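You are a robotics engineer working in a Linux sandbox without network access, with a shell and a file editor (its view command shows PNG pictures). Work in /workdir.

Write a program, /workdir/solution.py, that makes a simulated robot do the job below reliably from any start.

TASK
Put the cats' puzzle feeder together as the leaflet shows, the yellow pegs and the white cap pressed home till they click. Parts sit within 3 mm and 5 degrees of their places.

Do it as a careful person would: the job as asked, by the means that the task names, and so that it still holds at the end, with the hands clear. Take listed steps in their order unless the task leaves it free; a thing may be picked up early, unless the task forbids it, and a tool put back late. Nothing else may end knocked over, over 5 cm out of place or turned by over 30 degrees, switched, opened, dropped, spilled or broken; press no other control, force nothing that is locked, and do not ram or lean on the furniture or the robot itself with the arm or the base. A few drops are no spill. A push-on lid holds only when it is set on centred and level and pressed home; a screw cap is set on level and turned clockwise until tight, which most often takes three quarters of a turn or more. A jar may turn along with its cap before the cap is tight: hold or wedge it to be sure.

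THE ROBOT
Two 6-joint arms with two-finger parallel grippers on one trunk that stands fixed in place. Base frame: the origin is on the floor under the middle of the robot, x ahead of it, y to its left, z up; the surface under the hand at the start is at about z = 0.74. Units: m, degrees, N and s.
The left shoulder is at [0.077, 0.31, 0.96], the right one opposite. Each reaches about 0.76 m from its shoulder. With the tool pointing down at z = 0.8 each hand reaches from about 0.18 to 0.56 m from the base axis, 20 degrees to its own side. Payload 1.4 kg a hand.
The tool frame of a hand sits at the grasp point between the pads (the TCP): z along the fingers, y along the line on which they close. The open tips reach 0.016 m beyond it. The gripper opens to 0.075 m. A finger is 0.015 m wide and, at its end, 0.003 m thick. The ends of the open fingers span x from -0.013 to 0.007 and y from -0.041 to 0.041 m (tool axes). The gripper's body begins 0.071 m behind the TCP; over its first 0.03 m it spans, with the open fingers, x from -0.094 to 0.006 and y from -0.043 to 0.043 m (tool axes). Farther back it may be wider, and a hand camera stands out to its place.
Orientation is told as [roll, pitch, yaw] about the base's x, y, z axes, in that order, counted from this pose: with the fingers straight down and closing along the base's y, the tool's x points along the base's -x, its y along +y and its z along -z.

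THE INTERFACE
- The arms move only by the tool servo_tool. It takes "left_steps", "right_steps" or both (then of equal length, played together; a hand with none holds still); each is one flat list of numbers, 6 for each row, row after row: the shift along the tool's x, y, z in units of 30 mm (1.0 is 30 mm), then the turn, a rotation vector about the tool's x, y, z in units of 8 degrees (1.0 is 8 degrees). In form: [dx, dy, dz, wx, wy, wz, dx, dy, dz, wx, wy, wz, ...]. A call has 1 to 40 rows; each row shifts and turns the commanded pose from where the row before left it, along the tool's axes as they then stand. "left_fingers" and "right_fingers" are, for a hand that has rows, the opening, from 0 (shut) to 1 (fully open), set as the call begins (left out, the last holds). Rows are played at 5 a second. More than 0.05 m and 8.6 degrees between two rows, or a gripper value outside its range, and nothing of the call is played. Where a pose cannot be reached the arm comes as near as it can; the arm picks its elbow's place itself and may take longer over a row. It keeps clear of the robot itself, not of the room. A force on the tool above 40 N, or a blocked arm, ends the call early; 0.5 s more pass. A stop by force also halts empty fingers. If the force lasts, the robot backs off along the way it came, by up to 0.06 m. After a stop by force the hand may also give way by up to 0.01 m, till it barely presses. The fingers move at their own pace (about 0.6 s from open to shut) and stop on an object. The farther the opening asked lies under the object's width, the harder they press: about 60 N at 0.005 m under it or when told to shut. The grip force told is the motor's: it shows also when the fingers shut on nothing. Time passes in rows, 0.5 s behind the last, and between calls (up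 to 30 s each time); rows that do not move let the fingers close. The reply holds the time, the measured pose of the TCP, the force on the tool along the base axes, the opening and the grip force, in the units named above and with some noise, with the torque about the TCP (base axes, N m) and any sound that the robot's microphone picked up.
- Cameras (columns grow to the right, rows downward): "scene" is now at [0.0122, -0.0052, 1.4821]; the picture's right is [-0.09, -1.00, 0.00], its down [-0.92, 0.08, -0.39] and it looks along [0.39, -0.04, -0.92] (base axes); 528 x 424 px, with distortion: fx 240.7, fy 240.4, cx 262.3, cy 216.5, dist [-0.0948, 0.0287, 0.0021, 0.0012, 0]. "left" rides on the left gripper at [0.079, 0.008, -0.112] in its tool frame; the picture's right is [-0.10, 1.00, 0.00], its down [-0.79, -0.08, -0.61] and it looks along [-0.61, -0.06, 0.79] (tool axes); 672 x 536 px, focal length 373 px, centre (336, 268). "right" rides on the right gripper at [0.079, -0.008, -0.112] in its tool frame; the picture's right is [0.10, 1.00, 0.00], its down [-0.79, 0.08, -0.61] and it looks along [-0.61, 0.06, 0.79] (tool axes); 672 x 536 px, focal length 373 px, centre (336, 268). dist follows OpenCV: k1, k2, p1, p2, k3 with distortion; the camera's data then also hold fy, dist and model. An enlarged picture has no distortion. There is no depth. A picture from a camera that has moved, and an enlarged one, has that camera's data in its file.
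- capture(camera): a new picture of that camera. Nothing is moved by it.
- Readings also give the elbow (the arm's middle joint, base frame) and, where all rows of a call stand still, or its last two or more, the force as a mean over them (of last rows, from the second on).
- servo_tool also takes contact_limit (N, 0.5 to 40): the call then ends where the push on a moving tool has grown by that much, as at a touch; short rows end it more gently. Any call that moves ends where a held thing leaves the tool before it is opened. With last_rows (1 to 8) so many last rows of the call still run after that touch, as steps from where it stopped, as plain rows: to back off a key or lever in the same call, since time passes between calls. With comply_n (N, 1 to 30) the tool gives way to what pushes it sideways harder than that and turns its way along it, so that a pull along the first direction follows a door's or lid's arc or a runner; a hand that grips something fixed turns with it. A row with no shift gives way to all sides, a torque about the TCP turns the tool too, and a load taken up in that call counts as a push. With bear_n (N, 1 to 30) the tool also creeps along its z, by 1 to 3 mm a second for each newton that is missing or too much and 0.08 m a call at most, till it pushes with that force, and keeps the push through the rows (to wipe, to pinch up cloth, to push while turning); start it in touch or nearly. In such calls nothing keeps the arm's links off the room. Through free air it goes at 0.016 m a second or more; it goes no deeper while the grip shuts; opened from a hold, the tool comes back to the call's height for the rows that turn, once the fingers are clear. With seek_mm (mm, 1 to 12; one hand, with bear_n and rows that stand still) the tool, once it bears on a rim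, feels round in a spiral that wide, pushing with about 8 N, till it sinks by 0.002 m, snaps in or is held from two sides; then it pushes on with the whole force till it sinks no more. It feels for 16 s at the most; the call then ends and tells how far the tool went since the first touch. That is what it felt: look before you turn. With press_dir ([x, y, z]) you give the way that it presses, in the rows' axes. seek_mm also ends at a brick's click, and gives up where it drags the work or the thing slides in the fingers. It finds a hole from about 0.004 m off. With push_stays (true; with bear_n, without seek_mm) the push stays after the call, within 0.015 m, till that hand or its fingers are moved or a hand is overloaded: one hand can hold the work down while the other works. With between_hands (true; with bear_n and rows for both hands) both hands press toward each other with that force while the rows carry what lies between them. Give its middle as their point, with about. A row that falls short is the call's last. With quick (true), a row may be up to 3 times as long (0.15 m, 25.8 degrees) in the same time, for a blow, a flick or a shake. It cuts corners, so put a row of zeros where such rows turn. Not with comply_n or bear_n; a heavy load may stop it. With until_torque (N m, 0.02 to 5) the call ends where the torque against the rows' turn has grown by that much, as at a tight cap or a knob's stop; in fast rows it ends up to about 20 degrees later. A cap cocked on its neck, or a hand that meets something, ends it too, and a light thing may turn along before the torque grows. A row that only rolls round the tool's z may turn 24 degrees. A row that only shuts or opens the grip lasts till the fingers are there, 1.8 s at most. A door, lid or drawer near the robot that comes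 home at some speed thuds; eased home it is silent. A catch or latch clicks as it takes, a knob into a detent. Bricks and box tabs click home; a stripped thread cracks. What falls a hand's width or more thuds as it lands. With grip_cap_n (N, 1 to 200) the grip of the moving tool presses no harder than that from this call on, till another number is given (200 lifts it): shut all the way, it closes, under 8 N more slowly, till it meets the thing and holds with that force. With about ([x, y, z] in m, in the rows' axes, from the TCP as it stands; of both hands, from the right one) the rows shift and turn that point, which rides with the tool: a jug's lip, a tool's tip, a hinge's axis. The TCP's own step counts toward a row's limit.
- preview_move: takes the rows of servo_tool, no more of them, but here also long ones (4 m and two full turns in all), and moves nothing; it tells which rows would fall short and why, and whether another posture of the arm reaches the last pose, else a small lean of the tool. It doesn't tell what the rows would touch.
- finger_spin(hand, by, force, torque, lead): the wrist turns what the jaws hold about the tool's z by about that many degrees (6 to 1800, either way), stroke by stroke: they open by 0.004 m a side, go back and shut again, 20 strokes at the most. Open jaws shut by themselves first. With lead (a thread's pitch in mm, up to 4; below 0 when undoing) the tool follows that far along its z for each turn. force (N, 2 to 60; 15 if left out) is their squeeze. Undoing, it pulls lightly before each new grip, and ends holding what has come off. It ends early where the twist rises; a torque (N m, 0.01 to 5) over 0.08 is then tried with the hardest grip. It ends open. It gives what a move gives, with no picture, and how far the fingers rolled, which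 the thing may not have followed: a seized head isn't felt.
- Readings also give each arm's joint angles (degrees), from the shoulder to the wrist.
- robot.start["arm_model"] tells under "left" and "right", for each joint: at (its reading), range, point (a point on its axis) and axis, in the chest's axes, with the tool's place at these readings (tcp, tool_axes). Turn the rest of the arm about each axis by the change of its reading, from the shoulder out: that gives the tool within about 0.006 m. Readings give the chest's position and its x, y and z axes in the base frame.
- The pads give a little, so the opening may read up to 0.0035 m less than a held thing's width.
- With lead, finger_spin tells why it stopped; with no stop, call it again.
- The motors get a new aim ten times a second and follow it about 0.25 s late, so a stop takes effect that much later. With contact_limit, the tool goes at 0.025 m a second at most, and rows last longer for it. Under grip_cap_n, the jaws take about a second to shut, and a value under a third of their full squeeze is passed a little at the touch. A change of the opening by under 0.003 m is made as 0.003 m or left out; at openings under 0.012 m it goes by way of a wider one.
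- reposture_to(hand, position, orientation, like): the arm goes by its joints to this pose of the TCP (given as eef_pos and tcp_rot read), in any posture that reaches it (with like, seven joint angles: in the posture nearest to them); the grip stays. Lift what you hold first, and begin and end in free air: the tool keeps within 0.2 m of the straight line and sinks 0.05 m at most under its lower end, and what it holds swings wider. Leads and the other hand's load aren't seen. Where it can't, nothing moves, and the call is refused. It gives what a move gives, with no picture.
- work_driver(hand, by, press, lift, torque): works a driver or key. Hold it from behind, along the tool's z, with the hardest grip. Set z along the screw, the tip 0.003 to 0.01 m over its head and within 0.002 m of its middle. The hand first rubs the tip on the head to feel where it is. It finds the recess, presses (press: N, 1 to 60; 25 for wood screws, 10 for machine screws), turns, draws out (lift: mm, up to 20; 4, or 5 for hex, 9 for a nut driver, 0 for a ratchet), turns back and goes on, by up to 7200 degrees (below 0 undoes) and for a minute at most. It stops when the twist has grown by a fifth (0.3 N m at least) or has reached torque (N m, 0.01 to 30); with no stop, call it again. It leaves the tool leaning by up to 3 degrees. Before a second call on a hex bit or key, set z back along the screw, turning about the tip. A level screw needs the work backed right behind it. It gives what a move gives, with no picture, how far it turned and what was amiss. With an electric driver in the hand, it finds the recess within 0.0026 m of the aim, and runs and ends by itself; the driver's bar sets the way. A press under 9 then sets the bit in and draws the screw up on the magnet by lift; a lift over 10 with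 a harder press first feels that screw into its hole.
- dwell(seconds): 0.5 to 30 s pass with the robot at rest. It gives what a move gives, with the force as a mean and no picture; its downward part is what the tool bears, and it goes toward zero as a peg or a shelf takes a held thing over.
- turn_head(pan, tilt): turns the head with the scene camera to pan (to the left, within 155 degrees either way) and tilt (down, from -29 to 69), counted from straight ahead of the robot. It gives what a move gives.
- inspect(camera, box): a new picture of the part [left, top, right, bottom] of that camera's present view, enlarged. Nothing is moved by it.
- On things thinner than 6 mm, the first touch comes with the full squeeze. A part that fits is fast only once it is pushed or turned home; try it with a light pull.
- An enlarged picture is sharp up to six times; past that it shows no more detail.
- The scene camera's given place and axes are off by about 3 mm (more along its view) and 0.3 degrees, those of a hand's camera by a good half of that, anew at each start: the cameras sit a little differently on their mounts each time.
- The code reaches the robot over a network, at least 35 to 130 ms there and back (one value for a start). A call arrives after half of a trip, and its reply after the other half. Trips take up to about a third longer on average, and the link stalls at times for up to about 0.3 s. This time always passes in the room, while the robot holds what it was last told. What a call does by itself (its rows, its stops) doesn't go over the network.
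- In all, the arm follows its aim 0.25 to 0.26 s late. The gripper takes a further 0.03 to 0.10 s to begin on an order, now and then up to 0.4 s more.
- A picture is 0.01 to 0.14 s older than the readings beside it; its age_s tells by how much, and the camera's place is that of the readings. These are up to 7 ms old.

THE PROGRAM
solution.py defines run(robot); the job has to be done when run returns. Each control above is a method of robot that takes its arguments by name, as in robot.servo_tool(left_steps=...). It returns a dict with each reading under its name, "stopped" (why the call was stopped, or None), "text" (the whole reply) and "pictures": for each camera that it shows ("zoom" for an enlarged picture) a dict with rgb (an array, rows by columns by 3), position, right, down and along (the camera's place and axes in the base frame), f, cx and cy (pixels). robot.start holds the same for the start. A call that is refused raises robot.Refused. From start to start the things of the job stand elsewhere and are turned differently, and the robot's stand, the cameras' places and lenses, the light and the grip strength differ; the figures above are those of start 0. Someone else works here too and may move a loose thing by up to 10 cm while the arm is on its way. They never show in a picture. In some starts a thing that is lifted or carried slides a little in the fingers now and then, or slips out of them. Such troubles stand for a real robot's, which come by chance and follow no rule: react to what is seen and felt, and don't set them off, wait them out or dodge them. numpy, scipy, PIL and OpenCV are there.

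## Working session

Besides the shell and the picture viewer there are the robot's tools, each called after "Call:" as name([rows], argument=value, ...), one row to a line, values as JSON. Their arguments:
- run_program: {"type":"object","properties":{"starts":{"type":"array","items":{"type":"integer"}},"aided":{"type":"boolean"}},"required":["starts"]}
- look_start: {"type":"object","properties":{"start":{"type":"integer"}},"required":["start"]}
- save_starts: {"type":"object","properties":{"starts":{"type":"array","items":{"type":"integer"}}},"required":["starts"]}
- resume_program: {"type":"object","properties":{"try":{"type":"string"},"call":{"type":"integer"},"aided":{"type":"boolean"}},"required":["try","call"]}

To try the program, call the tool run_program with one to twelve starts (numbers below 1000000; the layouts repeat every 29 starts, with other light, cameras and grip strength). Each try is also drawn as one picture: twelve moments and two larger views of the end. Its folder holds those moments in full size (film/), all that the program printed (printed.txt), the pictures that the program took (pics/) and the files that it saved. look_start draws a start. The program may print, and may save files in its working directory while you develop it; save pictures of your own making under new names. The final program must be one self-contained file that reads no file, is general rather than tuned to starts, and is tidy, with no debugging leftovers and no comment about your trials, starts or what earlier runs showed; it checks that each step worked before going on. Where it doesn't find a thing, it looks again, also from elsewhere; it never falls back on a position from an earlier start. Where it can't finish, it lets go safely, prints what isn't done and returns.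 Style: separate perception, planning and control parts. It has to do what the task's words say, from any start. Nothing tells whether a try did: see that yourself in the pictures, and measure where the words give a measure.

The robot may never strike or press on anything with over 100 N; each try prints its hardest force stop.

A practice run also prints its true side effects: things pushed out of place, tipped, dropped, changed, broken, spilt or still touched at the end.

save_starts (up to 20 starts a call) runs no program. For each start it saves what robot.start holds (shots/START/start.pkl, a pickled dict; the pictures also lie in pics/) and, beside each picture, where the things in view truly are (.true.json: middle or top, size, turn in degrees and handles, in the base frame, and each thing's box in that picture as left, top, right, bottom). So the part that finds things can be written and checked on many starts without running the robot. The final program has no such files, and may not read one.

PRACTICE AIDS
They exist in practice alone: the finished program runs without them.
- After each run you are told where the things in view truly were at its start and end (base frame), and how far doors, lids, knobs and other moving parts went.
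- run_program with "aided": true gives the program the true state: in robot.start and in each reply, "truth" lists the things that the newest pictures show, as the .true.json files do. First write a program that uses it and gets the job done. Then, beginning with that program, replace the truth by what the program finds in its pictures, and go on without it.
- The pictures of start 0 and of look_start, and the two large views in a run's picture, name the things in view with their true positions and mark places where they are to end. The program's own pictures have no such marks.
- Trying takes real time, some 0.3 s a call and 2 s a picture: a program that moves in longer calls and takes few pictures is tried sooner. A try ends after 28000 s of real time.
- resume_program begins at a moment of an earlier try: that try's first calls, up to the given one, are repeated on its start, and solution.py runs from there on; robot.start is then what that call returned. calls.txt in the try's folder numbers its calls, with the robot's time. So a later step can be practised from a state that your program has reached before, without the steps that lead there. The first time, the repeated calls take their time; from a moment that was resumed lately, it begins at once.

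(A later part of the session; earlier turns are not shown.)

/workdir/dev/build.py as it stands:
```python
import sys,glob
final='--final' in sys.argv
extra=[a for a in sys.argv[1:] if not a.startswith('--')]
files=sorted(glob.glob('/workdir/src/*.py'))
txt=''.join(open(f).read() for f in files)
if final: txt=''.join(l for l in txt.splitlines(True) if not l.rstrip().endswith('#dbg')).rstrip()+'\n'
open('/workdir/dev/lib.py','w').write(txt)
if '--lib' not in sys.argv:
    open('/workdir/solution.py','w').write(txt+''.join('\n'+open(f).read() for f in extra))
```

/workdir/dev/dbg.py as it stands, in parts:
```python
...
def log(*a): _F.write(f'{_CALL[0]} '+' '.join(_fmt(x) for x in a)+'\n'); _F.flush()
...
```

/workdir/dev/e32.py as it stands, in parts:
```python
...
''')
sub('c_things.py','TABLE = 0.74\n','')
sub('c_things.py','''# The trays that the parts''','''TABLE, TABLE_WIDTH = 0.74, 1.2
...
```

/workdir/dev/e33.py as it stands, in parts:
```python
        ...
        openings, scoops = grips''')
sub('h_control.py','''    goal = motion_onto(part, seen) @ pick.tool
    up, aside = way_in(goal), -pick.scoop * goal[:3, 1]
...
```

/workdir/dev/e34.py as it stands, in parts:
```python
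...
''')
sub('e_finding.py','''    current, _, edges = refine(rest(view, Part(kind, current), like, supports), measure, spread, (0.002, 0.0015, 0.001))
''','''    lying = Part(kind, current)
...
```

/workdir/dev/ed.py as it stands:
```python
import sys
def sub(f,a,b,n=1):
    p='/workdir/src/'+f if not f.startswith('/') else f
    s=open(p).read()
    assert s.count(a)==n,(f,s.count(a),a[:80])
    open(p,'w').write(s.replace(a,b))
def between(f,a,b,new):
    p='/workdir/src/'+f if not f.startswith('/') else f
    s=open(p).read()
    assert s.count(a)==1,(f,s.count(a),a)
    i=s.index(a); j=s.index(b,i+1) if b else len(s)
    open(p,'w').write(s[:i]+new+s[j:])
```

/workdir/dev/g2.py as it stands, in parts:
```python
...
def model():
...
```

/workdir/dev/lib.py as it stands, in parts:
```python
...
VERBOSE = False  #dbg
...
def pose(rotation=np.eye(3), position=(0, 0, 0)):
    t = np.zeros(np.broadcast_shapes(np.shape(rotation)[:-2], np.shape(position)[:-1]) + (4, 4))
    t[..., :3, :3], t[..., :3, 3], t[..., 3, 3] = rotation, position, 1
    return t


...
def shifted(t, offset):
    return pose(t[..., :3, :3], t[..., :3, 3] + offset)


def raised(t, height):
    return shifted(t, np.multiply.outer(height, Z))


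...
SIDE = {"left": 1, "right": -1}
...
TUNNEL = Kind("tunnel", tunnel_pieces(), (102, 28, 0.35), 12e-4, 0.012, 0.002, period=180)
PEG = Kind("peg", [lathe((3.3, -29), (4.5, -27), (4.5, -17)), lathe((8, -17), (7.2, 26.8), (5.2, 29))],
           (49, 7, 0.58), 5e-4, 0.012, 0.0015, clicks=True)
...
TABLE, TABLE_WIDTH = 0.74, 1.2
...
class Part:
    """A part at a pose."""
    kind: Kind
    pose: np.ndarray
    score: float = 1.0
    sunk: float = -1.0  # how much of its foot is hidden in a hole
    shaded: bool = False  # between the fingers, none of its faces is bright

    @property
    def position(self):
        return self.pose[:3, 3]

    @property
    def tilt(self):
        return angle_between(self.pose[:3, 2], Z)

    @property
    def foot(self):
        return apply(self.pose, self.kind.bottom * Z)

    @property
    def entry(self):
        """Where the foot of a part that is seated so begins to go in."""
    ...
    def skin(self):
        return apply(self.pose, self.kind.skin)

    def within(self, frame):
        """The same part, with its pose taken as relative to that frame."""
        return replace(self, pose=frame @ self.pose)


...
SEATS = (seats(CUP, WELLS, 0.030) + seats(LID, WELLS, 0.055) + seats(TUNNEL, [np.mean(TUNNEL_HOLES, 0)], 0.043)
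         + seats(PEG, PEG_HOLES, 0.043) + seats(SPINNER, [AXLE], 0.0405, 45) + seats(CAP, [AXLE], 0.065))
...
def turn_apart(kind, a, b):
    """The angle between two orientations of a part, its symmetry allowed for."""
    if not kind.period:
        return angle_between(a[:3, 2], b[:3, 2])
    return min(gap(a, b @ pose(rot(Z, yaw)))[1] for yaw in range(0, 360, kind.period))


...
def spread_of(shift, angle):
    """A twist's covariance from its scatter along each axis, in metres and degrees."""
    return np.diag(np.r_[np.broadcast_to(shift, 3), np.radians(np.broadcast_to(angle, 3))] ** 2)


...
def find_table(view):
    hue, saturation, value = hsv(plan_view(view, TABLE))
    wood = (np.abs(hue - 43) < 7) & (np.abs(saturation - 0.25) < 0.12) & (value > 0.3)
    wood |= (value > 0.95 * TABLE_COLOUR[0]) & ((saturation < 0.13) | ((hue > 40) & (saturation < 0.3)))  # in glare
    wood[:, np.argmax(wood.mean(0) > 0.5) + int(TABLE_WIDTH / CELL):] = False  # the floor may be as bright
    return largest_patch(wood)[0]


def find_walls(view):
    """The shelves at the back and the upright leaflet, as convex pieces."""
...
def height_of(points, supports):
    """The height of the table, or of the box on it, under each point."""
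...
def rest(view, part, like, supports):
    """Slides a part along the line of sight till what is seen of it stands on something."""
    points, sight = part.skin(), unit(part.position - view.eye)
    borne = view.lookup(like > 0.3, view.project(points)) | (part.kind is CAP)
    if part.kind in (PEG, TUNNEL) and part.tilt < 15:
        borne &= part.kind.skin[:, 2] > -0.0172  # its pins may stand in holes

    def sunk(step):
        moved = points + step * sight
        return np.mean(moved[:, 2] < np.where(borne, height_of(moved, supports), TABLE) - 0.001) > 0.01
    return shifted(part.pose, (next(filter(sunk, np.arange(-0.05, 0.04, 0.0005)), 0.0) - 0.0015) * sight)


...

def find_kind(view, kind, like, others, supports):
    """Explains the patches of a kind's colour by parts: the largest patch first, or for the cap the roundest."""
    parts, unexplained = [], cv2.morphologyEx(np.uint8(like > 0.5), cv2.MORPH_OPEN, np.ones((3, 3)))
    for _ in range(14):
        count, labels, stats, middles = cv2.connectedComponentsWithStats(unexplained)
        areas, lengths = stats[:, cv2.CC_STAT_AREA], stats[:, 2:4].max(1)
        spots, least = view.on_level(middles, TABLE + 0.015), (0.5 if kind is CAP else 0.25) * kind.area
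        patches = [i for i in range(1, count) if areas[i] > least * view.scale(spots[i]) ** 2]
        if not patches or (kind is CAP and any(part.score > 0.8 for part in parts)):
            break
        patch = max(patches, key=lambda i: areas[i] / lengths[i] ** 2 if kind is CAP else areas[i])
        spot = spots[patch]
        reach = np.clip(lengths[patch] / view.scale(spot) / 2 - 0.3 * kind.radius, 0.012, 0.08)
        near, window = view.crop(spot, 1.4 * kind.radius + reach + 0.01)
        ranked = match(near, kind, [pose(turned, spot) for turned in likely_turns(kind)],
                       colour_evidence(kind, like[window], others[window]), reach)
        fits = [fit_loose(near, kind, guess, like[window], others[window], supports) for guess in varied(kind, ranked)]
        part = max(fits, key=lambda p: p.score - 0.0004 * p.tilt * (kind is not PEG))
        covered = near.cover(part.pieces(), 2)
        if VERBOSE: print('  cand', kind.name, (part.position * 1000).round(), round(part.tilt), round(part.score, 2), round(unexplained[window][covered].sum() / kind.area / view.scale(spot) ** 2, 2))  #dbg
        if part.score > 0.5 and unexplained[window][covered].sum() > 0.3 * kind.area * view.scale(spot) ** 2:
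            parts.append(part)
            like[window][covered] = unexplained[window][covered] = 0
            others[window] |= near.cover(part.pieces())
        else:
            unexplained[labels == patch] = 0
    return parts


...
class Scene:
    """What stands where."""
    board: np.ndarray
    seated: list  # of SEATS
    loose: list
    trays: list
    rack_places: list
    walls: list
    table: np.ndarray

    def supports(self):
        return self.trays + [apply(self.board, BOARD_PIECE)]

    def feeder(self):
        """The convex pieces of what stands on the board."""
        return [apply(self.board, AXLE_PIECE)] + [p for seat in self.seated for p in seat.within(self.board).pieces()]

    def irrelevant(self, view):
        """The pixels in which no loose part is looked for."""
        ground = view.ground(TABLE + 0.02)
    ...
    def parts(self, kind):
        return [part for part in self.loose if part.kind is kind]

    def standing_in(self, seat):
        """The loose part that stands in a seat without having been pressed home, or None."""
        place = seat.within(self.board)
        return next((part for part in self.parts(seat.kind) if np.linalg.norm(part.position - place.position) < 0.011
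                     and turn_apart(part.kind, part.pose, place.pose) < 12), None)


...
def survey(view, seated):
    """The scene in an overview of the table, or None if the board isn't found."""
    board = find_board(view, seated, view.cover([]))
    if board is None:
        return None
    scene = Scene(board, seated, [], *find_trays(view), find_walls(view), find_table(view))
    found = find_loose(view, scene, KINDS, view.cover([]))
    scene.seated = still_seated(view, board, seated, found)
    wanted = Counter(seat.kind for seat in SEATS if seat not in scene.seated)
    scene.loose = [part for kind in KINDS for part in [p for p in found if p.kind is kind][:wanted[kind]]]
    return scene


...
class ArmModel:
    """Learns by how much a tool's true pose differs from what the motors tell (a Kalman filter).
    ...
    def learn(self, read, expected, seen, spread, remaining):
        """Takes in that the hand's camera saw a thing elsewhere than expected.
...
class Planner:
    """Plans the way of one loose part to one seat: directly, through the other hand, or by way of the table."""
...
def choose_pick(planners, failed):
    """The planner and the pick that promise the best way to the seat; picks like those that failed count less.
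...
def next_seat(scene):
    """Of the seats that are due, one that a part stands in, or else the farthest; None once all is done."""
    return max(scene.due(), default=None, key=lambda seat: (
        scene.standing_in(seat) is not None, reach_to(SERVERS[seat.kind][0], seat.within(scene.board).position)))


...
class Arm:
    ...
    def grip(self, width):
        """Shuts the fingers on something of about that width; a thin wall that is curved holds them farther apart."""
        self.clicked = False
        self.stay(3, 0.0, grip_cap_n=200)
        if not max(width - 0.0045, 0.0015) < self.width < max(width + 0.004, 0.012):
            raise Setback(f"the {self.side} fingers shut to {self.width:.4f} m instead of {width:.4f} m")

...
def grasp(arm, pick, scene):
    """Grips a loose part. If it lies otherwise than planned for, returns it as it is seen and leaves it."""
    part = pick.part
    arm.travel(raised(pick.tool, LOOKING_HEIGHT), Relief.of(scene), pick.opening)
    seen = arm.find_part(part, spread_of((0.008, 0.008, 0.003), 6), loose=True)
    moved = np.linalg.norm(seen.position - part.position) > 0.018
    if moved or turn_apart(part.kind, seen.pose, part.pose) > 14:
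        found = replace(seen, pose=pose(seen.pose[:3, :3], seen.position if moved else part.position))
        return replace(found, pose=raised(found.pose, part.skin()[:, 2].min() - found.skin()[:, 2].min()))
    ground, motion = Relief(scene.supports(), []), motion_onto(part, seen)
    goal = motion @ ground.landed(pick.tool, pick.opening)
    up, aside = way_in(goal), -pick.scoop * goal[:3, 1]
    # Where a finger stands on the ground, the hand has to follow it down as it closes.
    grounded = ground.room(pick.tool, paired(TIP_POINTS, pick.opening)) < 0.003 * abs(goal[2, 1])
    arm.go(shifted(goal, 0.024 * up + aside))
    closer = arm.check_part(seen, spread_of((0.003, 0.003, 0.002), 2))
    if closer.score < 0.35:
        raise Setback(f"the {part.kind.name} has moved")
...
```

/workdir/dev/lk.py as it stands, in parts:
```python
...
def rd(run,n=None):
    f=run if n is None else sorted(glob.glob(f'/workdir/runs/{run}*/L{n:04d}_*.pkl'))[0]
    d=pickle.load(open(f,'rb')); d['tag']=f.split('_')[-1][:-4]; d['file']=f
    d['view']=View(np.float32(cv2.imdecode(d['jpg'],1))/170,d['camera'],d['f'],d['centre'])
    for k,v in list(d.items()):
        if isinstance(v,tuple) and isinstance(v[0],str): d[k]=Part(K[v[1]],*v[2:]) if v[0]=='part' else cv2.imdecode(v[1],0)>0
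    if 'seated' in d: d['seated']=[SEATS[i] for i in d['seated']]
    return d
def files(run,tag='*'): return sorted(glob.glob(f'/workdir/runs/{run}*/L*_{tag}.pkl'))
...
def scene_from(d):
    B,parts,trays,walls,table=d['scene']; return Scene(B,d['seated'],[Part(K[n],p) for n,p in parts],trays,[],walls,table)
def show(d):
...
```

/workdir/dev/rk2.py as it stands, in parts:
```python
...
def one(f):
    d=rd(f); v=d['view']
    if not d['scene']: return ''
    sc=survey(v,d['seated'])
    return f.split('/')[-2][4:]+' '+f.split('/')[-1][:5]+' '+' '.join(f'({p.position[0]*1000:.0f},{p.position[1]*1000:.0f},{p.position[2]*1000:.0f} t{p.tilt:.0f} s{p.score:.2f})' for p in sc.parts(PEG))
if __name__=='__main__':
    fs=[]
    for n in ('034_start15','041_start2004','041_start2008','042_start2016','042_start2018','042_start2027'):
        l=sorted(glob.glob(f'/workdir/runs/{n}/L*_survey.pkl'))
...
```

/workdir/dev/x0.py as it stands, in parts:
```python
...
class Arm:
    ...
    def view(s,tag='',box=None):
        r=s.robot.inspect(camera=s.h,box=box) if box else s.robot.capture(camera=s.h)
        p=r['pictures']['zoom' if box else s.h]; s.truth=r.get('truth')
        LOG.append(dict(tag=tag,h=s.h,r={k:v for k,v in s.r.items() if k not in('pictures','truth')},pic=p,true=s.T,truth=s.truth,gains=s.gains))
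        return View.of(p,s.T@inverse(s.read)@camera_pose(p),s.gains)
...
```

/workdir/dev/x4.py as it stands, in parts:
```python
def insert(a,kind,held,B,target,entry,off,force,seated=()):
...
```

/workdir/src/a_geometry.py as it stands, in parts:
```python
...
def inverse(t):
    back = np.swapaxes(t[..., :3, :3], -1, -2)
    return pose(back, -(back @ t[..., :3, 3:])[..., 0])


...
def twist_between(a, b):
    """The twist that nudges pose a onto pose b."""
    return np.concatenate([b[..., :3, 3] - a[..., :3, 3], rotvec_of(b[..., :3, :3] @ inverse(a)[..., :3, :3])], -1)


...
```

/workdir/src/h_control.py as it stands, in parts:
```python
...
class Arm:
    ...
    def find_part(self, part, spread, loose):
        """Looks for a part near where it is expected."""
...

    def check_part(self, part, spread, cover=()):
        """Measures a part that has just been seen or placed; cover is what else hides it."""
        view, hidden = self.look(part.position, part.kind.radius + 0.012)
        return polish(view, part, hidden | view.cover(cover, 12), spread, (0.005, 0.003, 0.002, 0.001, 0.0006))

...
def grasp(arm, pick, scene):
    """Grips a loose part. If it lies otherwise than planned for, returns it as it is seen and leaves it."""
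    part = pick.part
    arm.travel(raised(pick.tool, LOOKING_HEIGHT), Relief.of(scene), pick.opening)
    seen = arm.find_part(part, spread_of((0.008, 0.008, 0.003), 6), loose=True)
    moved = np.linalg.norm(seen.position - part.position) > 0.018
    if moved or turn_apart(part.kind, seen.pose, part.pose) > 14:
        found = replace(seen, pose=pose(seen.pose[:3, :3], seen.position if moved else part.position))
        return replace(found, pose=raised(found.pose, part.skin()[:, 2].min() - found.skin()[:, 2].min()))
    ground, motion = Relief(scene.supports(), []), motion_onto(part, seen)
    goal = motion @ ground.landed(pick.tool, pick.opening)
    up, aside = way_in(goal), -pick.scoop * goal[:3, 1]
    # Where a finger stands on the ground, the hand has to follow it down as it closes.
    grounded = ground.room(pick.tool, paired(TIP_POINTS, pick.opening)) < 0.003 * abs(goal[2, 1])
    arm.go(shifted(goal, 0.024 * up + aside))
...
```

```bash
cd /workdir && python3 - <<'E'
import sys; sys.path.insert(0,'dev')
from ed import *
sub('c_things.py','''    @property
    def foot(self):''','''    @property
    def on_pins(self):
        """Whether it is so upright that its pins will stand in holes."""
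        return self.kind in (PEG, TUNNEL) and self.tilt < 15

    @property
    def foot(self):''')
sub('e_finding.py','''    if part.kind in (PEG, TUNNEL) and part.tilt < 15:
        borne &= part.kind.skin[:, 2] > -0.0172  # its pins may stand in holes
''','''    if part.on_pins:
        borne &= part.kind.skin[:, 2] > part.kind.bottom + part.kind.depth - 0.0002
''')
sub('e_finding.py','''        part = max(fits, key=lambda p: p.score - 0.0004 * p.tilt * (kind is not PEG))
''','''        if VERBOSE: print('   fits', [(round(p.tilt), round(p.score, 2), round(p.position[2] * 1000)) for p in fits])  #dbg
        part = max(fits, key=lambda p: p.score - oddness(p))
''')
sub('e_finding.py','''def find_kind(view, kind, like, others, supports):''','''def oddness(part):
    """By how much a fit counts less because parts don't often lie so; a peg stands only where a hole bears it."""
    if part.kind is PEG:
        return 0.25 * (abs(part.tilt - 90) > 45 and part.position[2] < TABLE + 0.034)
    return 0.0004 * part.tilt


def find_kind(view, kind, like, others, supports):''')
sub('e_finding.py','''    table: np.ndarray

''','''    table: np.ndarray
    eye: np.ndarray  # from where it was surveyed

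''')
sub('e_finding.py','find_walls(view), find_table(view))','find_walls(view), find_table(view), view.eye)')
sub('e_finding.py','''    def standing_in(self, seat):''','''    def corrected(self, part, seen, moved):
        """A loose part as a hand has seen it since, brought to rest on what is under it.

        Unless it has moved, it is on the head's line of sight, since only that tells where it is among the other things.
        """
        way, floor = (Z, TABLE) if moved else (self.eye - part.position, part.skin()[:, 2].min())
        found = replace(seen, pose=pose(seen.pose[:3, :3], seen.position if moved else part.position))
        for _ in range(2):
            points = np.vstack([found.position, found.skin()])
            heights = height_of(points, self.supports())
            sunk = np.max(np.maximum(np.minimum(heights, heights[0]), floor) - points[:, 2])
            found.pose = shifted(found.pose, (sunk - found.kind.depth * found.on_pins) * way / way[2])
        return found

    def standing_in(self, seat):''')
sub('h_control.py','''        found = replace(seen, pose=pose(seen.pose[:3, :3], seen.position if moved else part.position))
        return replace(found, pose=raised(found.pose, part.skin()[:, 2].min() - found.skin()[:, 2].min()))
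''','''        return scene.corrected(part, seen, moved)
''')
sub('/workdir/dev/lk.py','trays,[],walls,table)',"trays,[],walls,table,d['view'].eye)")
E
python3 dev/build.py --lib dev/dbg.py; cd dev; cat > rk3.py <<'E'
from lk import *
import lib
cases=[('044_start2067',547,549),('041_start2009',None,None),('041_start2015',None,None),('042_start2021',None,None),('041_start2004',None,None)]
for run,a,b in cases:
    # find surveys with an upright peg at z<772
    for f in files(run,'survey'):
        d=rd(f)
        if d['scene'] and any(n=='peg' and p[2,2]>.9 and p[2,3]<.772 for n,p in d['scene'][1]): last=f
    d=rd(last); old=scene_from(d); sc=survey(d['view'],d['seated'])
    fm=lambda s:' '.join(f'({p.position[0]*1000:.0f},{p.position[1]*1000:.0f},{p.position[2]*1000:.0f} t{p.tilt:.0f} s{p.score:.2f})' for p in s.parts(PEG))
    print(run,last[-16:],'\n  old',fm(old),'\n  new',fm(sc))
    n=int(last[-15:-11]); pf=[f for f in files(run,'part') if int(f[-13:-9])>n]
    if pf:
        e=rd(pf[0])
        if e['part'].tilt<30:
            c=old.corrected(e['part'],e['seen'],False); print('  corrected',(c.position*1000).round(),round(c.tilt))
    pickle.dump((sc.board,[SEATS.index(s) for s in sc.seated],[(p.kind.name,p.pose) for p in sc.loose],sc.trays,sc.walls,sc.table,sc.eye),open(f'/tmp/sc_{run}.pkl','wb'))
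    models={s:ArmModel(s) for s in SIDE}; seat=next_seat(sc)
    if seat.kind is PEG:
        for part in sc.parts(PEG):
            pl,pick=choose_pick([Planner(sc,part,seat,models)],[])
            print('   pick',(part.position*1000).round(),round(pick.merit,2),pick.side,pick and pick.grip.family, pick and round((pick.opening-pick.grip.width)*1000), pick and round(pick.scoop*1000))
E
python3 rk3.py
```

```text
044_start2067 L0707_survey.pkl 
  old (564,-306,769 t6 s1.00) 
  new (576,-313,753 t91 s0.78)
   pick [ 576. -313.  753.] -1.21 right (0, 0, -3, 0, 9, 0, 13, 110, 0) 9 -2
041_start2009 L0507_survey.pkl 
  old (567,-309,769 t6 s1.00) 
  new (579,-316,753 t91 s0.77)
  corrected [ 576. -314.  756.] 96
   pick [ 579. -316.  753.] -0.95 right (0, 0, -9, 0, 9, 0, 10, 100, 0) 9 -2
041_start2015 L0409_survey.pkl 
  old (518,-213,754 t91 s1.00) (415,-257,754 t91 s1.00) (426,-345,754 t89 s1.00) (600,-275,769 t10 s1.00) 
  new (517,-213,754 t89 s0.87) (414,-257,754 t92 s0.83) (424,-345,754 t94 s0.81) (614,-281,754 t90 s0.78)
  corrected [ 610. -280.  755.] 87
   pick [ 517. -213.  754.] -0.96 right (0, 0, -9, 0, 9, 0, 10, 105, 0) 9 2
   pick [ 414. -257.  754.] -0.14 right (0, 0, 17, 0, 9, 0, 10, -80, 0) 14 0
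   pick [ 424. -345.  754.] -0.0 right (0, 0, -9, 0, 9, 0, 10, 105, 0) 14 0
   pick [ 614. -281.  754.] -2.01 right (0, 0, -9, 0, 9, 0, 13, 110, 0) 2 0
042_start2021 L0451_survey.pkl 
  old (586,-161,748 t89 s1.00) (631,-266,769 t2 s1.00) 
  new (586,-161,748 t89 s0.86) (647,-274,754 t86 s0.71)
  corrected [ 643. -271.  755.] 95
   pick [ 586. -161.  748.] -0.58 right (0, 0, -9, 0, 9, 0, 13, -85, 0) 14 0
   pick [ 647. -274.  754.] -1.03 right (0, 0, -3, 0, 9, 0, 10, -50, 0) 9 0
041_start2004 L0576_survey.pkl 
  old (197,2,769 t13 s1.00) 
  new (205,3,748 t90 s0.62)
  corrected [202.   3. 748.] 90
   pick [205.   3. 748.] -1.66 left (0, 0, -3, 0, 9, 0, 13, 90, 0) 14 0
```

```bash
cd /workdir && python3 - <<'E'
import sys; sys.path.insert(0,'dev')
from ed import *
sub('e_finding.py','abs(part.tilt - 90) > 45 and','part.tilt < 45 and')
E
for f in runs/04[0-4]_start*/log.txt; do awk -v f=${f:5:13} 'function fl(r){ if(p!="") print f,p,"=>",r; p=""} /PICK/&&$3!="in"{ fl("replan"); if ($10+0<-1.3) p=$3" "$4" "$5" "$6" t"$8" m"$10" "$11" "$12" "$13" "$(NF-1)" "$NF } /SETBACK/{fl(substr($0,index($0,"SETBACK")+8,45))} /ONWARD/{fl("ok")}' $f; done | grep -v 2067 | cut -c1-170
```

```text
040_start21/l tunnel [669.8 -566.9 767.6] t38.03 m-1.64 right r0.65 tilt52 w53+14 scoop0 => ok
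040_start23/l peg [613.4 -415.8 753.8] t89.38 m-1.62 right r0.57 tilt24 w16+2 scoop0 => ok
041_start2004 peg [196.8 2.5 747.9] t91.81 m-1.63 right r0.33 tilt3 w16+14 scoop0 => the right hand doesn't see the peg where it w
041_start2004 peg [196.8 2.5 748.3] t90.22 m-1.31 right r0.34 tilt10 w15+14 scoop0 => ok
041_start2009 peg [566.6 -308.8 749.7] t96.28 m-4.18 right r0.50 tilt14 w16+6 scoop-6 => the right fingers shut to 0.0000 m instead of
041_start2009 peg [579.7 -314.7 754.0] t90.84 m-1.43 right r0.51 tilt9 w16+9 scoop-0 => ok
041_start2010 peg [668.4 -326.3 750.5] t100.25 m-2.25 right r0.61 tilt33 w16+7 scoop-4 => the right fingers shut to 0.0000 m instead of
041_start2010 peg [759.8 -384.1 747.5] t89.85 m-5.18 right r0.69 tilt42 w16+8 scoop0 => ok
041_start2012 lid [673.0 322.0 757.5] t11.30 m-1.91 left r0.61 tilt35 w15+14 scoop0 => ok
041_start2012 tunnel [693.3 -527.4 765.1] t23.07 m-1.71 right r0.64 tilt47 w3+14 scoop0 => ok
041_start2015 peg [615.9 -281.9 753.8] t89.35 m-2.36 right r0.56 tilt24 w16+2 scoop2 => ok
041_start2022 tunnel [674.4 -570.0 767.4] t35.81 m-1.63 right r0.64 tilt44 w3+14 scoop0 => ok
041_start2024 peg [612.6 -406.5 753.7] t89.36 m-2.05 right r0.57 tilt24 w16+2 scoop0 => ok
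042_start2011 tunnel [700.8 -560.4 767.6] t90.29 m-1.67 right r0.69 tilt60 w3+14 scoop0 => ok
042_start2011 peg [717.8 -365.6 747.4] t89.19 m-1.88 right r0.65 tilt41 w16+8 scoop0 => ok
042_start2011 peg [686.0 -409.6 754.2] t85.92 m-1.34 right r0.61 tilt36 w15+3 scoop0 => ok
042_start2014 tunnel [617.6 -394.1 765.4] t22.27 m-1.62 right r0.56 tilt42 w53+14 scoop0 => replan
042_start2014 tunnel [617.4 -394.1 765.6] t22.30 m-1.60 right r0.56 tilt42 w53+14 scoop0 => replan
042_start2014 tunnel [613.1 -381.3 765.4] t21.96 m-1.78 right r0.55 tilt42 w53+14 scoop0 => the right arm doesn't reach that far
042_start2014 tunnel [617.5 -394.2 765.4] t22.25 m-2.10 right r0.56 tilt32 w53+14 scoop0 => replan
042_start2014 tunnel [630.5 -381.0 765.3] t23.98 m-2.44 right r0.57 tilt34 w53+14 scoop0 => the tunnel has moved
042_start2014 tunnel [615.6 -392.7 765.5] t22.56 m-1.97 right r0.56 tilt30 w56+14 scoop0 => ok
042_start2016 peg [728.2 -499.5 747.8] t90.29 m-4.56 right r0.69 tilt42 w16+8 scoop0 => ok
042_start2020 peg [607.6 -266.0 753.8] t91.02 m-1.31 right r0.54 tilt19 w16+3 scoop0 => the peg slipped out
042_start2020 peg [756.1 -286.6 748.2] t90.17 m-1.58 right r0.67 tilt45 w16+8 scoop0 => ok
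042_start2021 peg [644.6 -271.9 753.7] t93.60 m-1.58 right r0.58 tilt36 w16+9 scoop0 => ok
042_start2026 peg [728.8 -391.1 747.4] t89.97 m-1.31 right r0.67 tilt46 w58+14 scoop0 => ok
042_start2026 peg [680.2 -322.4 754.3] t87.25 m-1.59 right r0.60 tilt37 w15+3 scoop0 => ok
042_start2027 peg [622.2 -382.3 753.7] t91.12 m-1.31 right r0.55 tilt24 w16+3 scoop0 => ok
043_start2037 peg [639.7 -363.3 754.7] t95.24 m-1.58 right r0.55 tilt25 w9+7 scoop0 => ok
043_start2040 tunnel [701.6 -560.1 767.6] t90.28 m-1.65 right r0.69 tilt60 w3+14 scoop0 => ok
043_start2040 peg [718.7 -365.5 747.5] t89.29 m-1.94 right r0.65 tilt41 w16+8 scoop0 => ok
043_start2040 peg [687.7 -409.0 753.8] t88.52 m-1.99 right r0.61 tilt39 w15+2 scoop-0 => ok
043_start2043 tunnel [616.5 -395.4 764.9] t22.09 m-1.73 right r0.56 tilt42 w53+14 scoop0 => replan
043_start2045 peg [724.2 -500.9 747.4] t90.45 m-5.59 right r0.68 tilt42 w16+8 scoop0 => ok
043_start2055 peg [681.0 -321.5 754.8] t85.62 m-1.78 right r0.60 tilt36 w15+2 scoop0 => ok
043_start2056 peg [618.4 -378.7 753.8] t91.53 m-1.52 right r0.55 tilt23 w16+2 scoop0 => ok
044_start2060 peg [640.6 -282.7 754.1] t87.64 m-2.02 right r0.59 tilt27 w16+6 scoop6 => ok
044_start2060 peg [598.6 -278.7 754.0] t88.86 m-1.54 right r0.54 tilt19 w16+2 scoop0 => ok
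044_start2068 peg [747.5 -356.5 747.6] t90.09 m-2.82 right r0.67 tilt41 w16+8 scoop0 => ok
044_start2070 lid [673.6 316.3 757.7] t11.56 m-1.51 left r0.61 tilt35 w15+14 scoop0 => ok
044_start2070 tunnel [696.4 -532.5 765.2] t23.05 m-1.71 right r0.64 tilt47 w3+14 scoop0 => ok
```

```bash
cd /workdir && grep -n -m1 "PICK tunnel" runs/042_start2014/log.txt | cut -d: -f1 | xargs -I{} awk 'NR>={} && NR<{}+42' runs/042_start2014/log.txt | grep -v "    go " | cut -c1-150; echo; grep -A7 -m1 "PICK tunnel" runs/043_start2043/log.txt | cut -c1-150; echo; for f in runs/04[0-4]_start*/log.txt; do awk '/PICK/{n=NR} /  part /{ if (NR<=n+2 && $10+0>0.75) {gsub(/[\[\]]/,""); print int(sqrt($4*$4+$5*$5+$6*$6)/3)*3}}' $f; done | sort -n | uniq -c | tr '\n' ';'
```

```text
288 PICK tunnel [617.6 -394.1 765.4] t 22.27 merit -1.62 right r0.56 tilt42 spin65 lean39 m14 el50 (0, 0, -3, 9, 0, 0, 8, 20, 0) w53+14 scoop0
291   part tunnel [-6.4 13.6 -14.3] turn 1.26 score 0.80
291 PICK tunnel [611.1 -380.6 765.4] t 21.89 merit -1.15 right r0.55 tilt29 spin-11 lean19 m15 el53 (0, 0, 25, 0, 9, 0, 8, 20, 0) w56+14 scoop0
295   part tunnel [17.6 0.8 -1.3] turn 3.32 score 1.06
295 SETBACK the right arm doesn't reach that far
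296   let go z 109.22
306 SURVEY real 603 cpu 73 sim 361 [402.8 43.3] -5.96 seated 6 loose 7 trays 4
306 PICK tunnel [617.4 -394.1 765.6] t 22.30 merit -1.60 right r0.56 tilt42 spin65 lean39 m14 el50 (0, 0, -3, 9, 0, 0, 8, 20, 0) w53+14 scoop0
309   part tunnel [-4.3 12.8 -12.6] turn 1.02 score 0.80
309 PICK tunnel [613.1 -381.3 765.4] t 21.96 merit -1.78 right r0.55 tilt42 spin64 lean39 m17 el56 (0, 14, -3, 9, 0, 0, 8, 20, 0) w53+14 scoop0
313   part tunnel [14.1 -0.7 -1.4] turn 3.58 score 0.90
313 SETBACK the right arm doesn't reach that far
314   let go z 70.21
324 SURVEY real 634 cpu 79 sim 384 [402.8 43.3] -5.96 seated 6 loose 7 trays 4
324 PICK tunnel [617.5 -394.2 765.4] t 22.25 merit -2.10 right r0.56 tilt32 spin-105 lean31 m13 el51 (0, -14, -3, 9, 0, 0, 8, -10, 0) w53+14 scoop0
327   part tunnel [12.9 13.2 -0.6] turn 2.14 score 0.99
327 PICK tunnel [630.5 -381.0 765.3] t 23.98 merit -2.44 right r0.57 tilt34 spin-106 lean33 m12 el47 (0, -14, -3, 9, 0, 0, 8, -10, 0) w53+14 scoop0
331   part tunnel [-10.1 5.0 -10.2] turn 2.88 score 0.93
333   check tunnel [-2.8 -0.1 1.1] turn 5.80 score 0.10
333 SETBACK the tunnel has moved
334   let go z 41.41
345 SURVEY real 666 cpu 85 sim 410 [402.8 43.2] -5.96 seated 6 loose 7 trays 4
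345 PICK tunnel [615.6 -392.7 765.5] t 22.56 merit -1.97 right r0.56 tilt30 spin-10 lean20 m14 el51 (0, 0, 25, 0, 9, 0, 8, 20, 0) w56+14 scoop0
347   part tunnel [12.3 12.9 -1.1] turn 1.90 score 1.07
349   check tunnel [2.1 -2.1 0.0] turn 1.55 score 0.97
351   reached r [1.1 0.0 -0.8 | 0.2 -0.2 0.0] along 0.90
352   grip 55.20
354   held tunnel [-0.2 -0.1 0.8 | 0.2 -1.0 -0.2] score 0.97
354 ONWARD Seating -0.33 right r0.39 tilt21 spin-59 lean-18 m42 el107 [295.6 6.2 812.1]
357   held tunnel [0.0 -0.0 -0.3 | 0.2 -0.2 0.1] score 0.96
358   board [2.5 -3.3 2.3 | -0.4 -0.7 -0.0] share 0.84
360   held tunnel [-0.0 -0.0 0.0 | -0.1 -0.4 -0.0] score 0.96
361   board [0.1 0.2 -0.5 | -0.0 0.0 -0.1] share 0.87
364   press 4 5 False z 72.63
365   held tunnel [-0.1 0.0 -0.1 | -0.2 -0.5 -0.0] score 0.97
366   board [-0.6 0.3 0.3 | 0.0 -0.0 0.0] share 0.87
366 landed tunnel foot-entry [1.1 0.3 -11.1] miss [-8.6 0.5 0.0] tilt 1.33

326 PICK tunnel [616.5 -395.4 764.9] t 22.09 merit -1.73 right r0.56 tilt42 spin65 lean39 m15 el51 (0, 0, -3, 9, 0, 0, 8, 20, 0) w53+14 scoop0
329   part tunnel [13.0 14.4 -0.7] turn 3.32 score 0.88
329 PICK tunnel [629.4 -381.1 764.7] t 24.30 merit -1.12 right r0.57 tilt37 spin-14 lean20 m21 el64 (0, 0, 25, 0, 9, 0, 8, 30, 0) w56+14 scoop0
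333   part tunnel [-3.6 3.6 -1.6] turn 1.05 score 1.05
335   check tunnel [-0.2 -3.5 -0.1] turn 1.04 score 0.97
336     go r [0.6 -1.7 2.2 | -0.1 -0.2 0.0] w 69.90
337     go r [0.7 -1.3 1.1 | 0.0 -0.1 0.1] w 69.90
337   reached r [0.9 -0.5 -0.7 | -0.3 -0.3 -0.1] along 0.58

    124 0;    336 3;    162 6;     64 9;     42 12;     32 15;     11 18;      5 21;      2 24;      1 33;
```

```bash
cd /workdir && for f in runs/04[0-4]_start*/log.txt; do awk -v f=${f:14:4} '/PICK/{n=NR; s=$11; r=$12; sp=$14} /  part /{ if (NR<=n+2 && $10+0>0.75 && $8+0<10 && s=="right") {gsub(/[\[\]]/,""); d=sqrt($4*$4+$5*$5+$6*$6); if(d>m)m=d; o=o sprintf(" %s/%s(%d,%d,%d)",substr(r,4),substr(sp,5),$4,$5,$6)}} END{if(m>15.5) print f,o}' $f; done | cut -c1-260
```

```text
2004  56/18(7,9,-3) 45/-7(-7,10,-9) 50/67(5,3,1) 33/-61(3,4,-3) 51/-4(2,5,1) 34/-84(2,-4,-1) 30/6(8,4,-4) 44/-22(5,5,-1)
2013  51/18(-6,-12,2) 51/15(-5,-12,2) 51/-24(1,-9,-3) 39/-43(-8,-7,0) 54/-8(-5,-16,0) 62/-5(5,-12,7) 26/-76(-6,-4,-3) 43/-1(-10,-12,0) 31/-5(-10,-8,1)
2014  56/65(-6,13,-14) 55/-11(17,0,-1) 56/65(-4,12,-12) 55/64(14,0,-1) 56/-105(12,13,0) 57/-106(-10,5,-10) 56/-10(12,12,-1) 38/28(6,4,-2) 39/-56(4,8,0) 54/-7(5,7,-2) 60/-1(8,10,-4) 46/19(5,6,-3) 37/-9(4,4,-2)
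2016  61/-33(1,0,0) 52/-41(-2,1,2) 49/-50(2,-1,0) 35/90(1,2,-4) 56/18(-12,9,-9) 55/-16(1,2,-2) 69/87(3,1,-4) 55/-13(1,1,-1) 35/-7(0,1,1)
2033  29/20(0,0,1) 56/18(-3,11,-14) 55/16(12,-3,-2) 44/-6(4,6,-4) 50/67(4,6,0) 33/-61(4,5,-2) 50/-4(2,6,1) 50/1(0,6,0) 43/-23(5,6,-2) 23/-47(4,6,1)
2042  51/20(-7,-13,2) 27/54(-5,-3,2) 51/-24(-1,-8,-4) 39/-43(-9,-8,0) 53/-7(-9,-15,-3) 53/-5(3,-2,-2) 63/11(-3,-15,-1) 43/-1(-11,-11,0) 31/1(-13,-6,2)
2043  56/65(13,14,0) 57/-14(-3,3,-1) 38/27(4,5,0) 39/-56(5,9,1) 54/-7(4,10,0) 60/-1(10,12,-4) 46/19(6,9,-2) 37/-5(4,7,-1)
```

```bash
cd /workdir && python3 - <<'E'
import sys; sys.path.insert(0,'dev')
from ed import *
sub('h_control.py','''    def check_part(self, part, spread, cover=()):''','''    def learn_from(self, part, seen):
        """Learns how far off the arm is from a part that the head and the hand both saw clearly. Returns it as seen."""
        tool, expected, found = self.tool, pose(position=part.position), pose(position=seen.position)
        spread = self.model.spread(self.read, part.position) + spread_of(0.003, 45)
        surprise = twist_between(expected, found)
        clear = seen.score > 0.87 and turn_apart(part.kind, seen.pose, part.pose) < 8
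        log('  learn', clear, surprise[:3], 'sigma', np.sqrt(np.diag(spread))[:3], 'chi', surprise @ np.linalg.solve(spread, surprise))  #dbg
        if clear and surprise @ np.linalg.solve(spread, surprise) < 20:
            self.model.learn(self.read, expected, found, spread, 0 * spread)
        return seen.within(self.tool @ inverse(tool))

    def check_part(self, part, spread, cover=()):''')
sub('h_control.py','''    seen = arm.find_part(part, spread_of((0.008, 0.008, 0.003), 6), loose=True)
    moved = np.linalg.norm(seen.position - part.position) > 0.018
''','''    seen = arm.learn_from(part, arm.find_part(part, spread_of((0.008, 0.008, 0.003), 6), loose=True))
    moved = np.linalg.norm(seen.position - part.position) > 0.024
''')
E
sed -n '/^def spread_of/,/^def /p;/^def twist_between/,/^def /p;/^def about/,/^def /p;/^def nudged/,/^def /p' src/a_geometry.py; python3 dev/build.py dev/dbg.py; python3 -c "print([(2088+k) for k in (8,12,13,3,20,14)], 2088%29)"
```

```text
def nudged(t, twist):
    """The pose shifted by twist[:3] and turned by twist[3:] about its own origin, along the outer axes."""
    return pose(turn(twist[..., 3:]) @ t[..., :3, :3], t[..., :3, 3] + twist[..., :3])


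def twist_between(a, b):
def twist_between(a, b):
    """The twist that nudges pose a onto pose b."""
    return np.concatenate([b[..., :3, 3] - a[..., :3, 3], rotvec_of(b[..., :3, :3] @ inverse(a)[..., :3, :3])], -1)


def gap(a, b):
[2096, 2100, 2101, 2091, 2108, 2102] 0
```

Call:
run_program(starts=[2096,2100,2101,2091,2108,2102])

```text
start 2096: the program ran to its end; ended at 723 s after 654 calls; force stops 0; side effects: none; picture: runs/045_start2096/film.png
truly, at the start (base frame, m): puzzle board middle [0.448, -0.028, 0.773], turned -64.0 degrees; treat cup middle [0.455, 0.322, 0.764], turned -72.0 degrees; cup lid middle [0.329, 0.362, 0.754], turned -18.0 degrees; treat cup middle [0.471, 0.472, 0.758], turned 55.0 degrees; treat cup middle [0.618, 0.328, 0.764], turned 154.0 degrees; cup lid middle [0.626, 0.42, 0.758], turned 166.0 degrees; paw tunnel middle [0.61, -0.37, 0.777], turned -90.0 degrees; paddle spinner middle [0.518, -0.382, 0.76], turned 20.0 degrees; puzzle peg middle [0.446, -0.332, 0.753], turned 126.0 degrees; puzzle peg middle [0.625, -0.204, 0.748], turned -102.0 degrees; puzzle peg middle [0.575, -0.314, 0.753], turned -110.0 degrees; puzzle peg middle [0.581, -0.223, 0.748], turned -116.0 degrees; axle cap middle [0.435, -0.37, 0.755], turned 0.0 degrees; cup board middle [0.53, 0.325, 0.743], turned -90.0 degrees; spinner board middle [0.53, -0.335, 0.75], turned -90.0 degrees
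truly, at the end (base frame, m): puzzle board middle [0.419, 0.029, 0.773], turned -43.0 degrees; treat cup middle [0.391, 0.131, 0.77], turned -111.0 degrees; cup lid middle [0.456, 0.071, 0.795], turned -52.0 degrees; treat cup middle [0.457, 0.07, 0.77], turned 6.0 degrees; cup lid middle [0.522, 0.009, 0.795], turned -94.0 degrees; treat cup middle [0.523, 0.009, 0.77], turned 136.0 degrees; cup lid middle [0.39, 0.132, 0.795], turned 167.0 degrees; paw tunnel middle [0.313, 0.063, 0.784], turned -44.0 degrees; paddle spinner middle [0.459, -0.071, 0.78], turned 92.0 degrees; puzzle peg middle [0.422, -0.003, 0.783], turned 12.0 degrees; puzzle peg middle [0.384, 0.032, 0.783], turned 16.0 degrees; puzzle peg middle [0.348, -0.005, 0.783], turned -29.0 degrees; puzzle peg middle [0.386, -0.041, 0.783], turned 107.0 degrees; axle cap middle [0.459, -0.071, 0.805], turned 48.0 degrees
Setback: the left hand doesn't see the cup where it was
The feeder is put together.

start 2100: the program ran to its end; ended at 806 s after 695 calls; force stops 1, the hardest at 40 N; side effects: none; picture: runs/045_start2100/film.png
truly, at the start (base frame, m): puzzle board middle [0.437, -0.086, 0.773], turned -172.0 degrees; treat cup middle [0.46, 0.262, 0.764], turned 177.0 degrees; cup lid middle [0.334, 0.253, 0.754], turned -114.0 degrees; treat cup middle [0.576, 0.229, 0.764], turned -80.0 degrees; cup lid middle [0.483, 0.407, 0.754], turned -159.0 degrees; treat cup middle [0.605, 0.415, 0.758], turned 55.0 degrees; cup lid middle [0.56, 0.318, 0.76], turned 105.0 degrees; paw tunnel middle [0.563, -0.406, 0.773], turned -86.0 degrees; paddle spinner middle [0.454, -0.469, 0.76], turned 108.0 degrees; puzzle peg middle [0.436, -0.374, 0.753], turned -150.0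 degrees; puzzle peg middle [0.563, -0.258, 0.747], turned 72.0 degrees; puzzle peg middle [0.685, -0.332, 0.747], turned -13.0 degrees; puzzle peg middle [0.54, -0.518, 0.748], turned 58.0 degrees; axle cap middle [0.345, -0.423, 0.749], turned 86.0 degrees; spinner board middle [0.531, -0.385, 0.75], turned -93.0 degrees; cup board middle [0.53, 0.275, 0.743], turned -90.0 degrees
truly, at the end (base frame, m): puzzle board middle [0.355, -0.05, 0.773], turned 168.0 degrees; treat cup middle [0.344, -0.104, 0.77], turned 117.0 degrees; cup lid middle [0.432, -0.121, 0.795], turned -142.0 degrees; treat cup middle [0.257, -0.085, 0.77], turned -157.0 degrees; cup lid middle [0.256, -0.085, 0.795], turned 132.0 degrees; treat cup middle [0.432, -0.122, 0.77], turned 44.0 degrees; cup lid middle [0.344, -0.103, 0.795], turned 56.0 degrees; paw tunnel middle [0.463, -0.023, 0.784], turned -12.0 degrees; paddle spinner middle [0.268, 0.015, 0.78], turned -146.0 degrees; puzzle peg middle [0.397, 0.017, 0.783], turned 173.0 degrees; puzzle peg middle [0.387, -0.034, 0.783], turned -105.0 degrees; puzzle peg middle [0.346, 0.027, 0.783], turned -158.0 degrees; puzzle peg middle [0.336, -0.024, 0.783], turned -109.0 degrees; axle cap middle [0.268, 0.015, 0.805], turned -162.0 degrees
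The feeder is put together.

start 2101: the program ran to its end; ended at 768 s after 671 calls; force stops 0; side effects: none; picture: runs/045_start2101/film.png
truly, at the start (base frame, m): puzzle board middle [0.434, 0.07, 0.773], turned -19.0 degrees; treat cup middle [0.39, 0.264, 0.758], turned -81.0 degrees; cup lid middle [0.273, 0.347, 0.754], turned 131.0 degrees; treat cup middle [0.541, 0.355, 0.764], turned 27.0 degrees; cup lid middle [0.541, 0.451, 0.76], turned -120.0 degrees; treat cup middle [0.613, 0.335, 0.764], turned -90.0 degrees; cup lid middle [0.613, 0.417, 0.76], turned -90.0 degrees; paw tunnel middle [0.617, -0.395, 0.767], turned 163.0 degrees; paddle spinner middle [0.522, -0.286, 0.76], turned -114.0 degrees; puzzle peg middle [0.442, -0.287, 0.753], turned 38.0 degrees; puzzle peg middle [0.671, -0.263, 0.747], turned 2.0 degrees; puzzle peg middle [0.448, -0.357, 0.753], turned -64.0 degrees; axle cap middle [0.435, -0.32, 0.755], turned 0.0 degrees; spinner board middle [0.53, -0.285, 0.75], turned -90.0 degrees; cup board middle [0.53, 0.375, 0.743], turned -90.0 degrees
truly, at the end (base frame, m): puzzle board middle [0.401, 0.039, 0.773], turned -5.0 degrees; treat cup middle [0.405, 0.094, 0.77], turned -115.0 degrees; cup lid middle [0.406, 0.095, 0.795], turned 36.0 degrees; treat cup middle [0.495, 0.087, 0.77], turned -4.0 degrees; cup lid middle [0.496, 0.087, 0.795], turned -168.0 degrees; treat cup middle [0.317, 0.1, 0.77], turned -158.0 degrees; cup lid middle [0.316, 0.101, 0.795], turned -168.0 degrees; paw tunnel middle [0.298, -0.002, 0.784], turned 175.0 degrees; paddle spinner middle [0.495, -0.015, 0.78], turned -50.0 degrees; puzzle peg middle [0.423, 0.015, 0.783], turned -59.0 degrees; puzzle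 peg middle [0.372, 0.019, 0.783], turned -30.0 degrees; puzzle peg middle [0.367, -0.033, 0.783], turned -50.0 degrees; puzzle peg middle [0.419, -0.037, 0.783], turned -30.0 degrees; axle cap middle [0.495, -0.015, 0.805], turned 84.0 degrees
The feeder is put together.

start 2091: the program ran to its end; ended at 699 s after 635 calls; force stops 0; side effects: none; picture: runs/045_start2091/film.png
truly, at the start (base frame, m): puzzle board middle [0.434, 0.001, 0.773], turned -66.0 degrees; treat cup middle [0.457, 0.268, 0.764], turned -33.0 degrees; cup lid middle [0.349, 0.322, 0.754], turned 110.0 degrees; treat cup middle [0.53, 0.285, 0.764], turned -90.0 degrees; cup lid middle [0.501, 0.362, 0.76], turned 71.0 degrees; treat cup middle [0.613, 0.285, 0.764], turned -90.0 degrees; cup lid middle [0.6, 0.411, 0.759], turned 24.0 degrees; paw tunnel middle [0.614, -0.417, 0.773], turned -82.0 degrees; paddle spinner middle [0.485, -0.405, 0.76], turned -172.0 degrees; puzzle peg middle [0.388, -0.25, 0.747], turned -156.0 degrees; puzzle peg middle [0.5, -0.283, 0.777], turned 0.0 degrees; puzzle peg middle [0.558, -0.392, 0.753], turned 153.0 degrees; puzzle peg middle [0.579, -0.308, 0.753], turned 80.0 degrees; axle cap middle [0.283, -0.367, 0.749], turned 23.0 degrees; spinner board middle [0.53, -0.335, 0.75], turned -90.0 degrees; cup board middle [0.53, 0.325, 0.743], turned -90.0 degrees
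truly, at the end (base frame, m): puzzle board middle [0.407, 0.017, 0.773], turned -48.0 degrees; treat cup middle [0.389, 0.119, 0.77], turned -63.0 degrees; cup lid middle [0.508, -0.015, 0.795], turned 76.0 degrees; treat cup middle [0.447, 0.053, 0.77], turned -119.0 degrees; cup lid middle [0.446, 0.053, 0.795], turned 34.0 degrees; treat cup middle [0.508, -0.015, 0.77], turned -150.0 degrees; cup lid middle [0.388, 0.119, 0.795], turned -109.0 degrees; paw tunnel middle [0.305, 0.059, 0.784], turned -49.0 degrees; paddle spinner middle [0.437, -0.088, 0.78], turned -93.0 degrees; puzzle peg middle [0.367, -0.05, 0.783], turned 165.0 degrees; puzzle peg middle [0.406, -0.016, 0.783], turned 32.0 degrees; puzzle peg middle [0.372, 0.023, 0.783], turned -54.0 degrees; puzzle peg middle [0.333, -0.012, 0.783], turned 23.0 degrees; axle cap middle [0.437, -0.087, 0.805], turned 111.0 degrees
Setback: the tunnel has moved
The feeder is put together.

start 2108: the program ran to its end; ended at 938 s after 859 calls; force stops 1, the hardest at 40 N; side effects: none; picture: runs/045_start2108/film.png
truly, at the start (base frame, m): puzzle board middle [0.446, 0.077, 0.773], turned 84.0 degrees; treat cup middle [0.271, 0.275, 0.758], turned -101.0 degrees; cup lid middle [0.434, 0.464, 0.759], turned -109.0 degrees; treat cup middle [0.53, 0.335, 0.764], turned -90.0 degrees; cup lid middle [0.536, 0.518, 0.754], turned 41.0 degrees; treat cup middle [0.613, 0.335, 0.764], turned -90.0 degrees; paw tunnel middle [0.61, -0.32, 0.777], turned -90.0 degrees; paddle spinner middle [0.515, -0.32, 0.76], turned -45.0 degrees; puzzle peg middle [0.368, -0.23, 0.747], turned 130.0 degrees; puzzle peg middle [0.549, -0.18, 0.747], turned 65.0 degrees; puzzle peg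 middle [0.499, -0.177, 0.747], turned -98.0 degrees; puzzle peg middle [0.644, -0.269, 0.753], turned -109.0 degrees; axle cap middle [0.431, -0.303, 0.755], turned 46.0 degrees; cup board middle [0.53, 0.375, 0.743], turned -90.0 degrees; spinner board middle [0.53, -0.285, 0.75], turned -90.0 degrees
truly, at the end (base frame, m): puzzle board middle [0.347, 0.006, 0.773], turned 111.0 degrees; treat cup middle [0.263, 0.07, 0.77], turned -110.0 degrees; cup lid middle [0.296, -0.014, 0.795], turned 122.0 degrees; treat cup middle [0.329, -0.097, 0.77], turned -153.0 degrees; cup lid middle [0.328, -0.096, 0.795], turned -17.0 degrees; treat cup middle [0.296, -0.014, 0.77], turned -156.0 degrees; cup lid middle [0.262, 0.07, 0.795], turned 41.0 degrees; paw tunnel middle [0.427, -0.07, 0.784], turned -69.0 degrees; paddle spinner middle [0.355, 0.114, 0.78], turned -24.0 degrees; puzzle peg middle [0.426, 0.006, 0.783], turned -125.0 degrees; puzzle peg middle [0.408, 0.055, 0.783], turned 66.0 degrees; puzzle peg middle [0.378, -0.013, 0.783], turned -166.0 degrees; puzzle peg middle [0.359, 0.036, 0.783], turned -24.0 degrees; axle cap middle [0.355, 0.114, 0.805], turned 173.0 degrees
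Setback: the peg doesn't go in
The feeder is put together.

start 2102: the program ran to its end; ended at 897 s after 767 calls; force stops 0; side effects: none; picture: runs/045_start2102/film.png
truly, at the start (base frame, m): puzzle board middle [0.499, 0.04, 0.773], turned -24.0 degrees; treat cup middle [0.267, 0.262, 0.758], turned 126.0 degrees; cup lid middle [0.387, 0.492, 0.754], turned 3.0 degrees; treat cup middle [0.603, 0.418, 0.764], turned 96.0 degrees; cup lid middle [0.453, 0.423, 0.76], turned -179.0 degrees; cup lid middle [0.51, 0.515, 0.754], turned -55.0 degrees; paw tunnel middle [0.61, -0.325, 0.777], turned -90.0 degrees; paddle spinner middle [0.509, -0.368, 0.76], turned -125.0 degrees; puzzle peg middle [0.413, -0.253, 0.753], turned -3.0 degrees; puzzle peg middle [0.515, -0.208, 0.753], turned 96.0 degrees; puzzle peg middle [0.422, -0.341, 0.753], turned 67.0 degrees; puzzle peg middle [0.613, -0.276, 0.754], turned -113.0 degrees; axle cap middle [0.368, -0.328, 0.749], turned 68.0 degrees; spinner board middle [0.53, -0.289, 0.75], turned -90.0 degrees; cup board middle [0.536, 0.361, 0.743], turned -86.0 degrees
truly, at the end (base frame, m): puzzle board middle [0.425, 0.036, 0.773], turned -23.0 degrees; treat cup middle [0.446, 0.086, 0.77], turned 166.0 degrees; cup lid middle [0.53, 0.051, 0.795], turned -33.0 degrees; treat cup middle [0.363, 0.122, 0.77], turned 79.0 degrees; cup lid middle [0.446, 0.086, 0.795], turned 132.0 degrees; treat cup middle [0.53, 0.051, 0.77], turned 73.0 degrees; cup lid middle [0.362, 0.122, 0.795], turned -114.0 degrees; paw tunnel middle [0.313, 0.031, 0.784], turned -23.0 degrees; paddle spinner middle [0.497, -0.045, 0.78], turned -68.0 degrees; puzzle peg middle [0.438, 0.007, 0.783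], turned -29.0 degrees; puzzle peg middle [0.37, -0.021, 0.783], turned -62.0 degrees; puzzle peg middle [0.418, -0.041, 0.783], turned -48.0 degrees; puzzle peg middle [0.39, 0.027, 0.783], turned -138.0 degrees; axle cap middle [0.497, -0.045, 0.805], turned 53.0 degrees
Setback: the left arm was stopped: stopped in row 14 (left hand): the held thing left the tool; the commanded pose is now the measured one
The feeder is put together.
```

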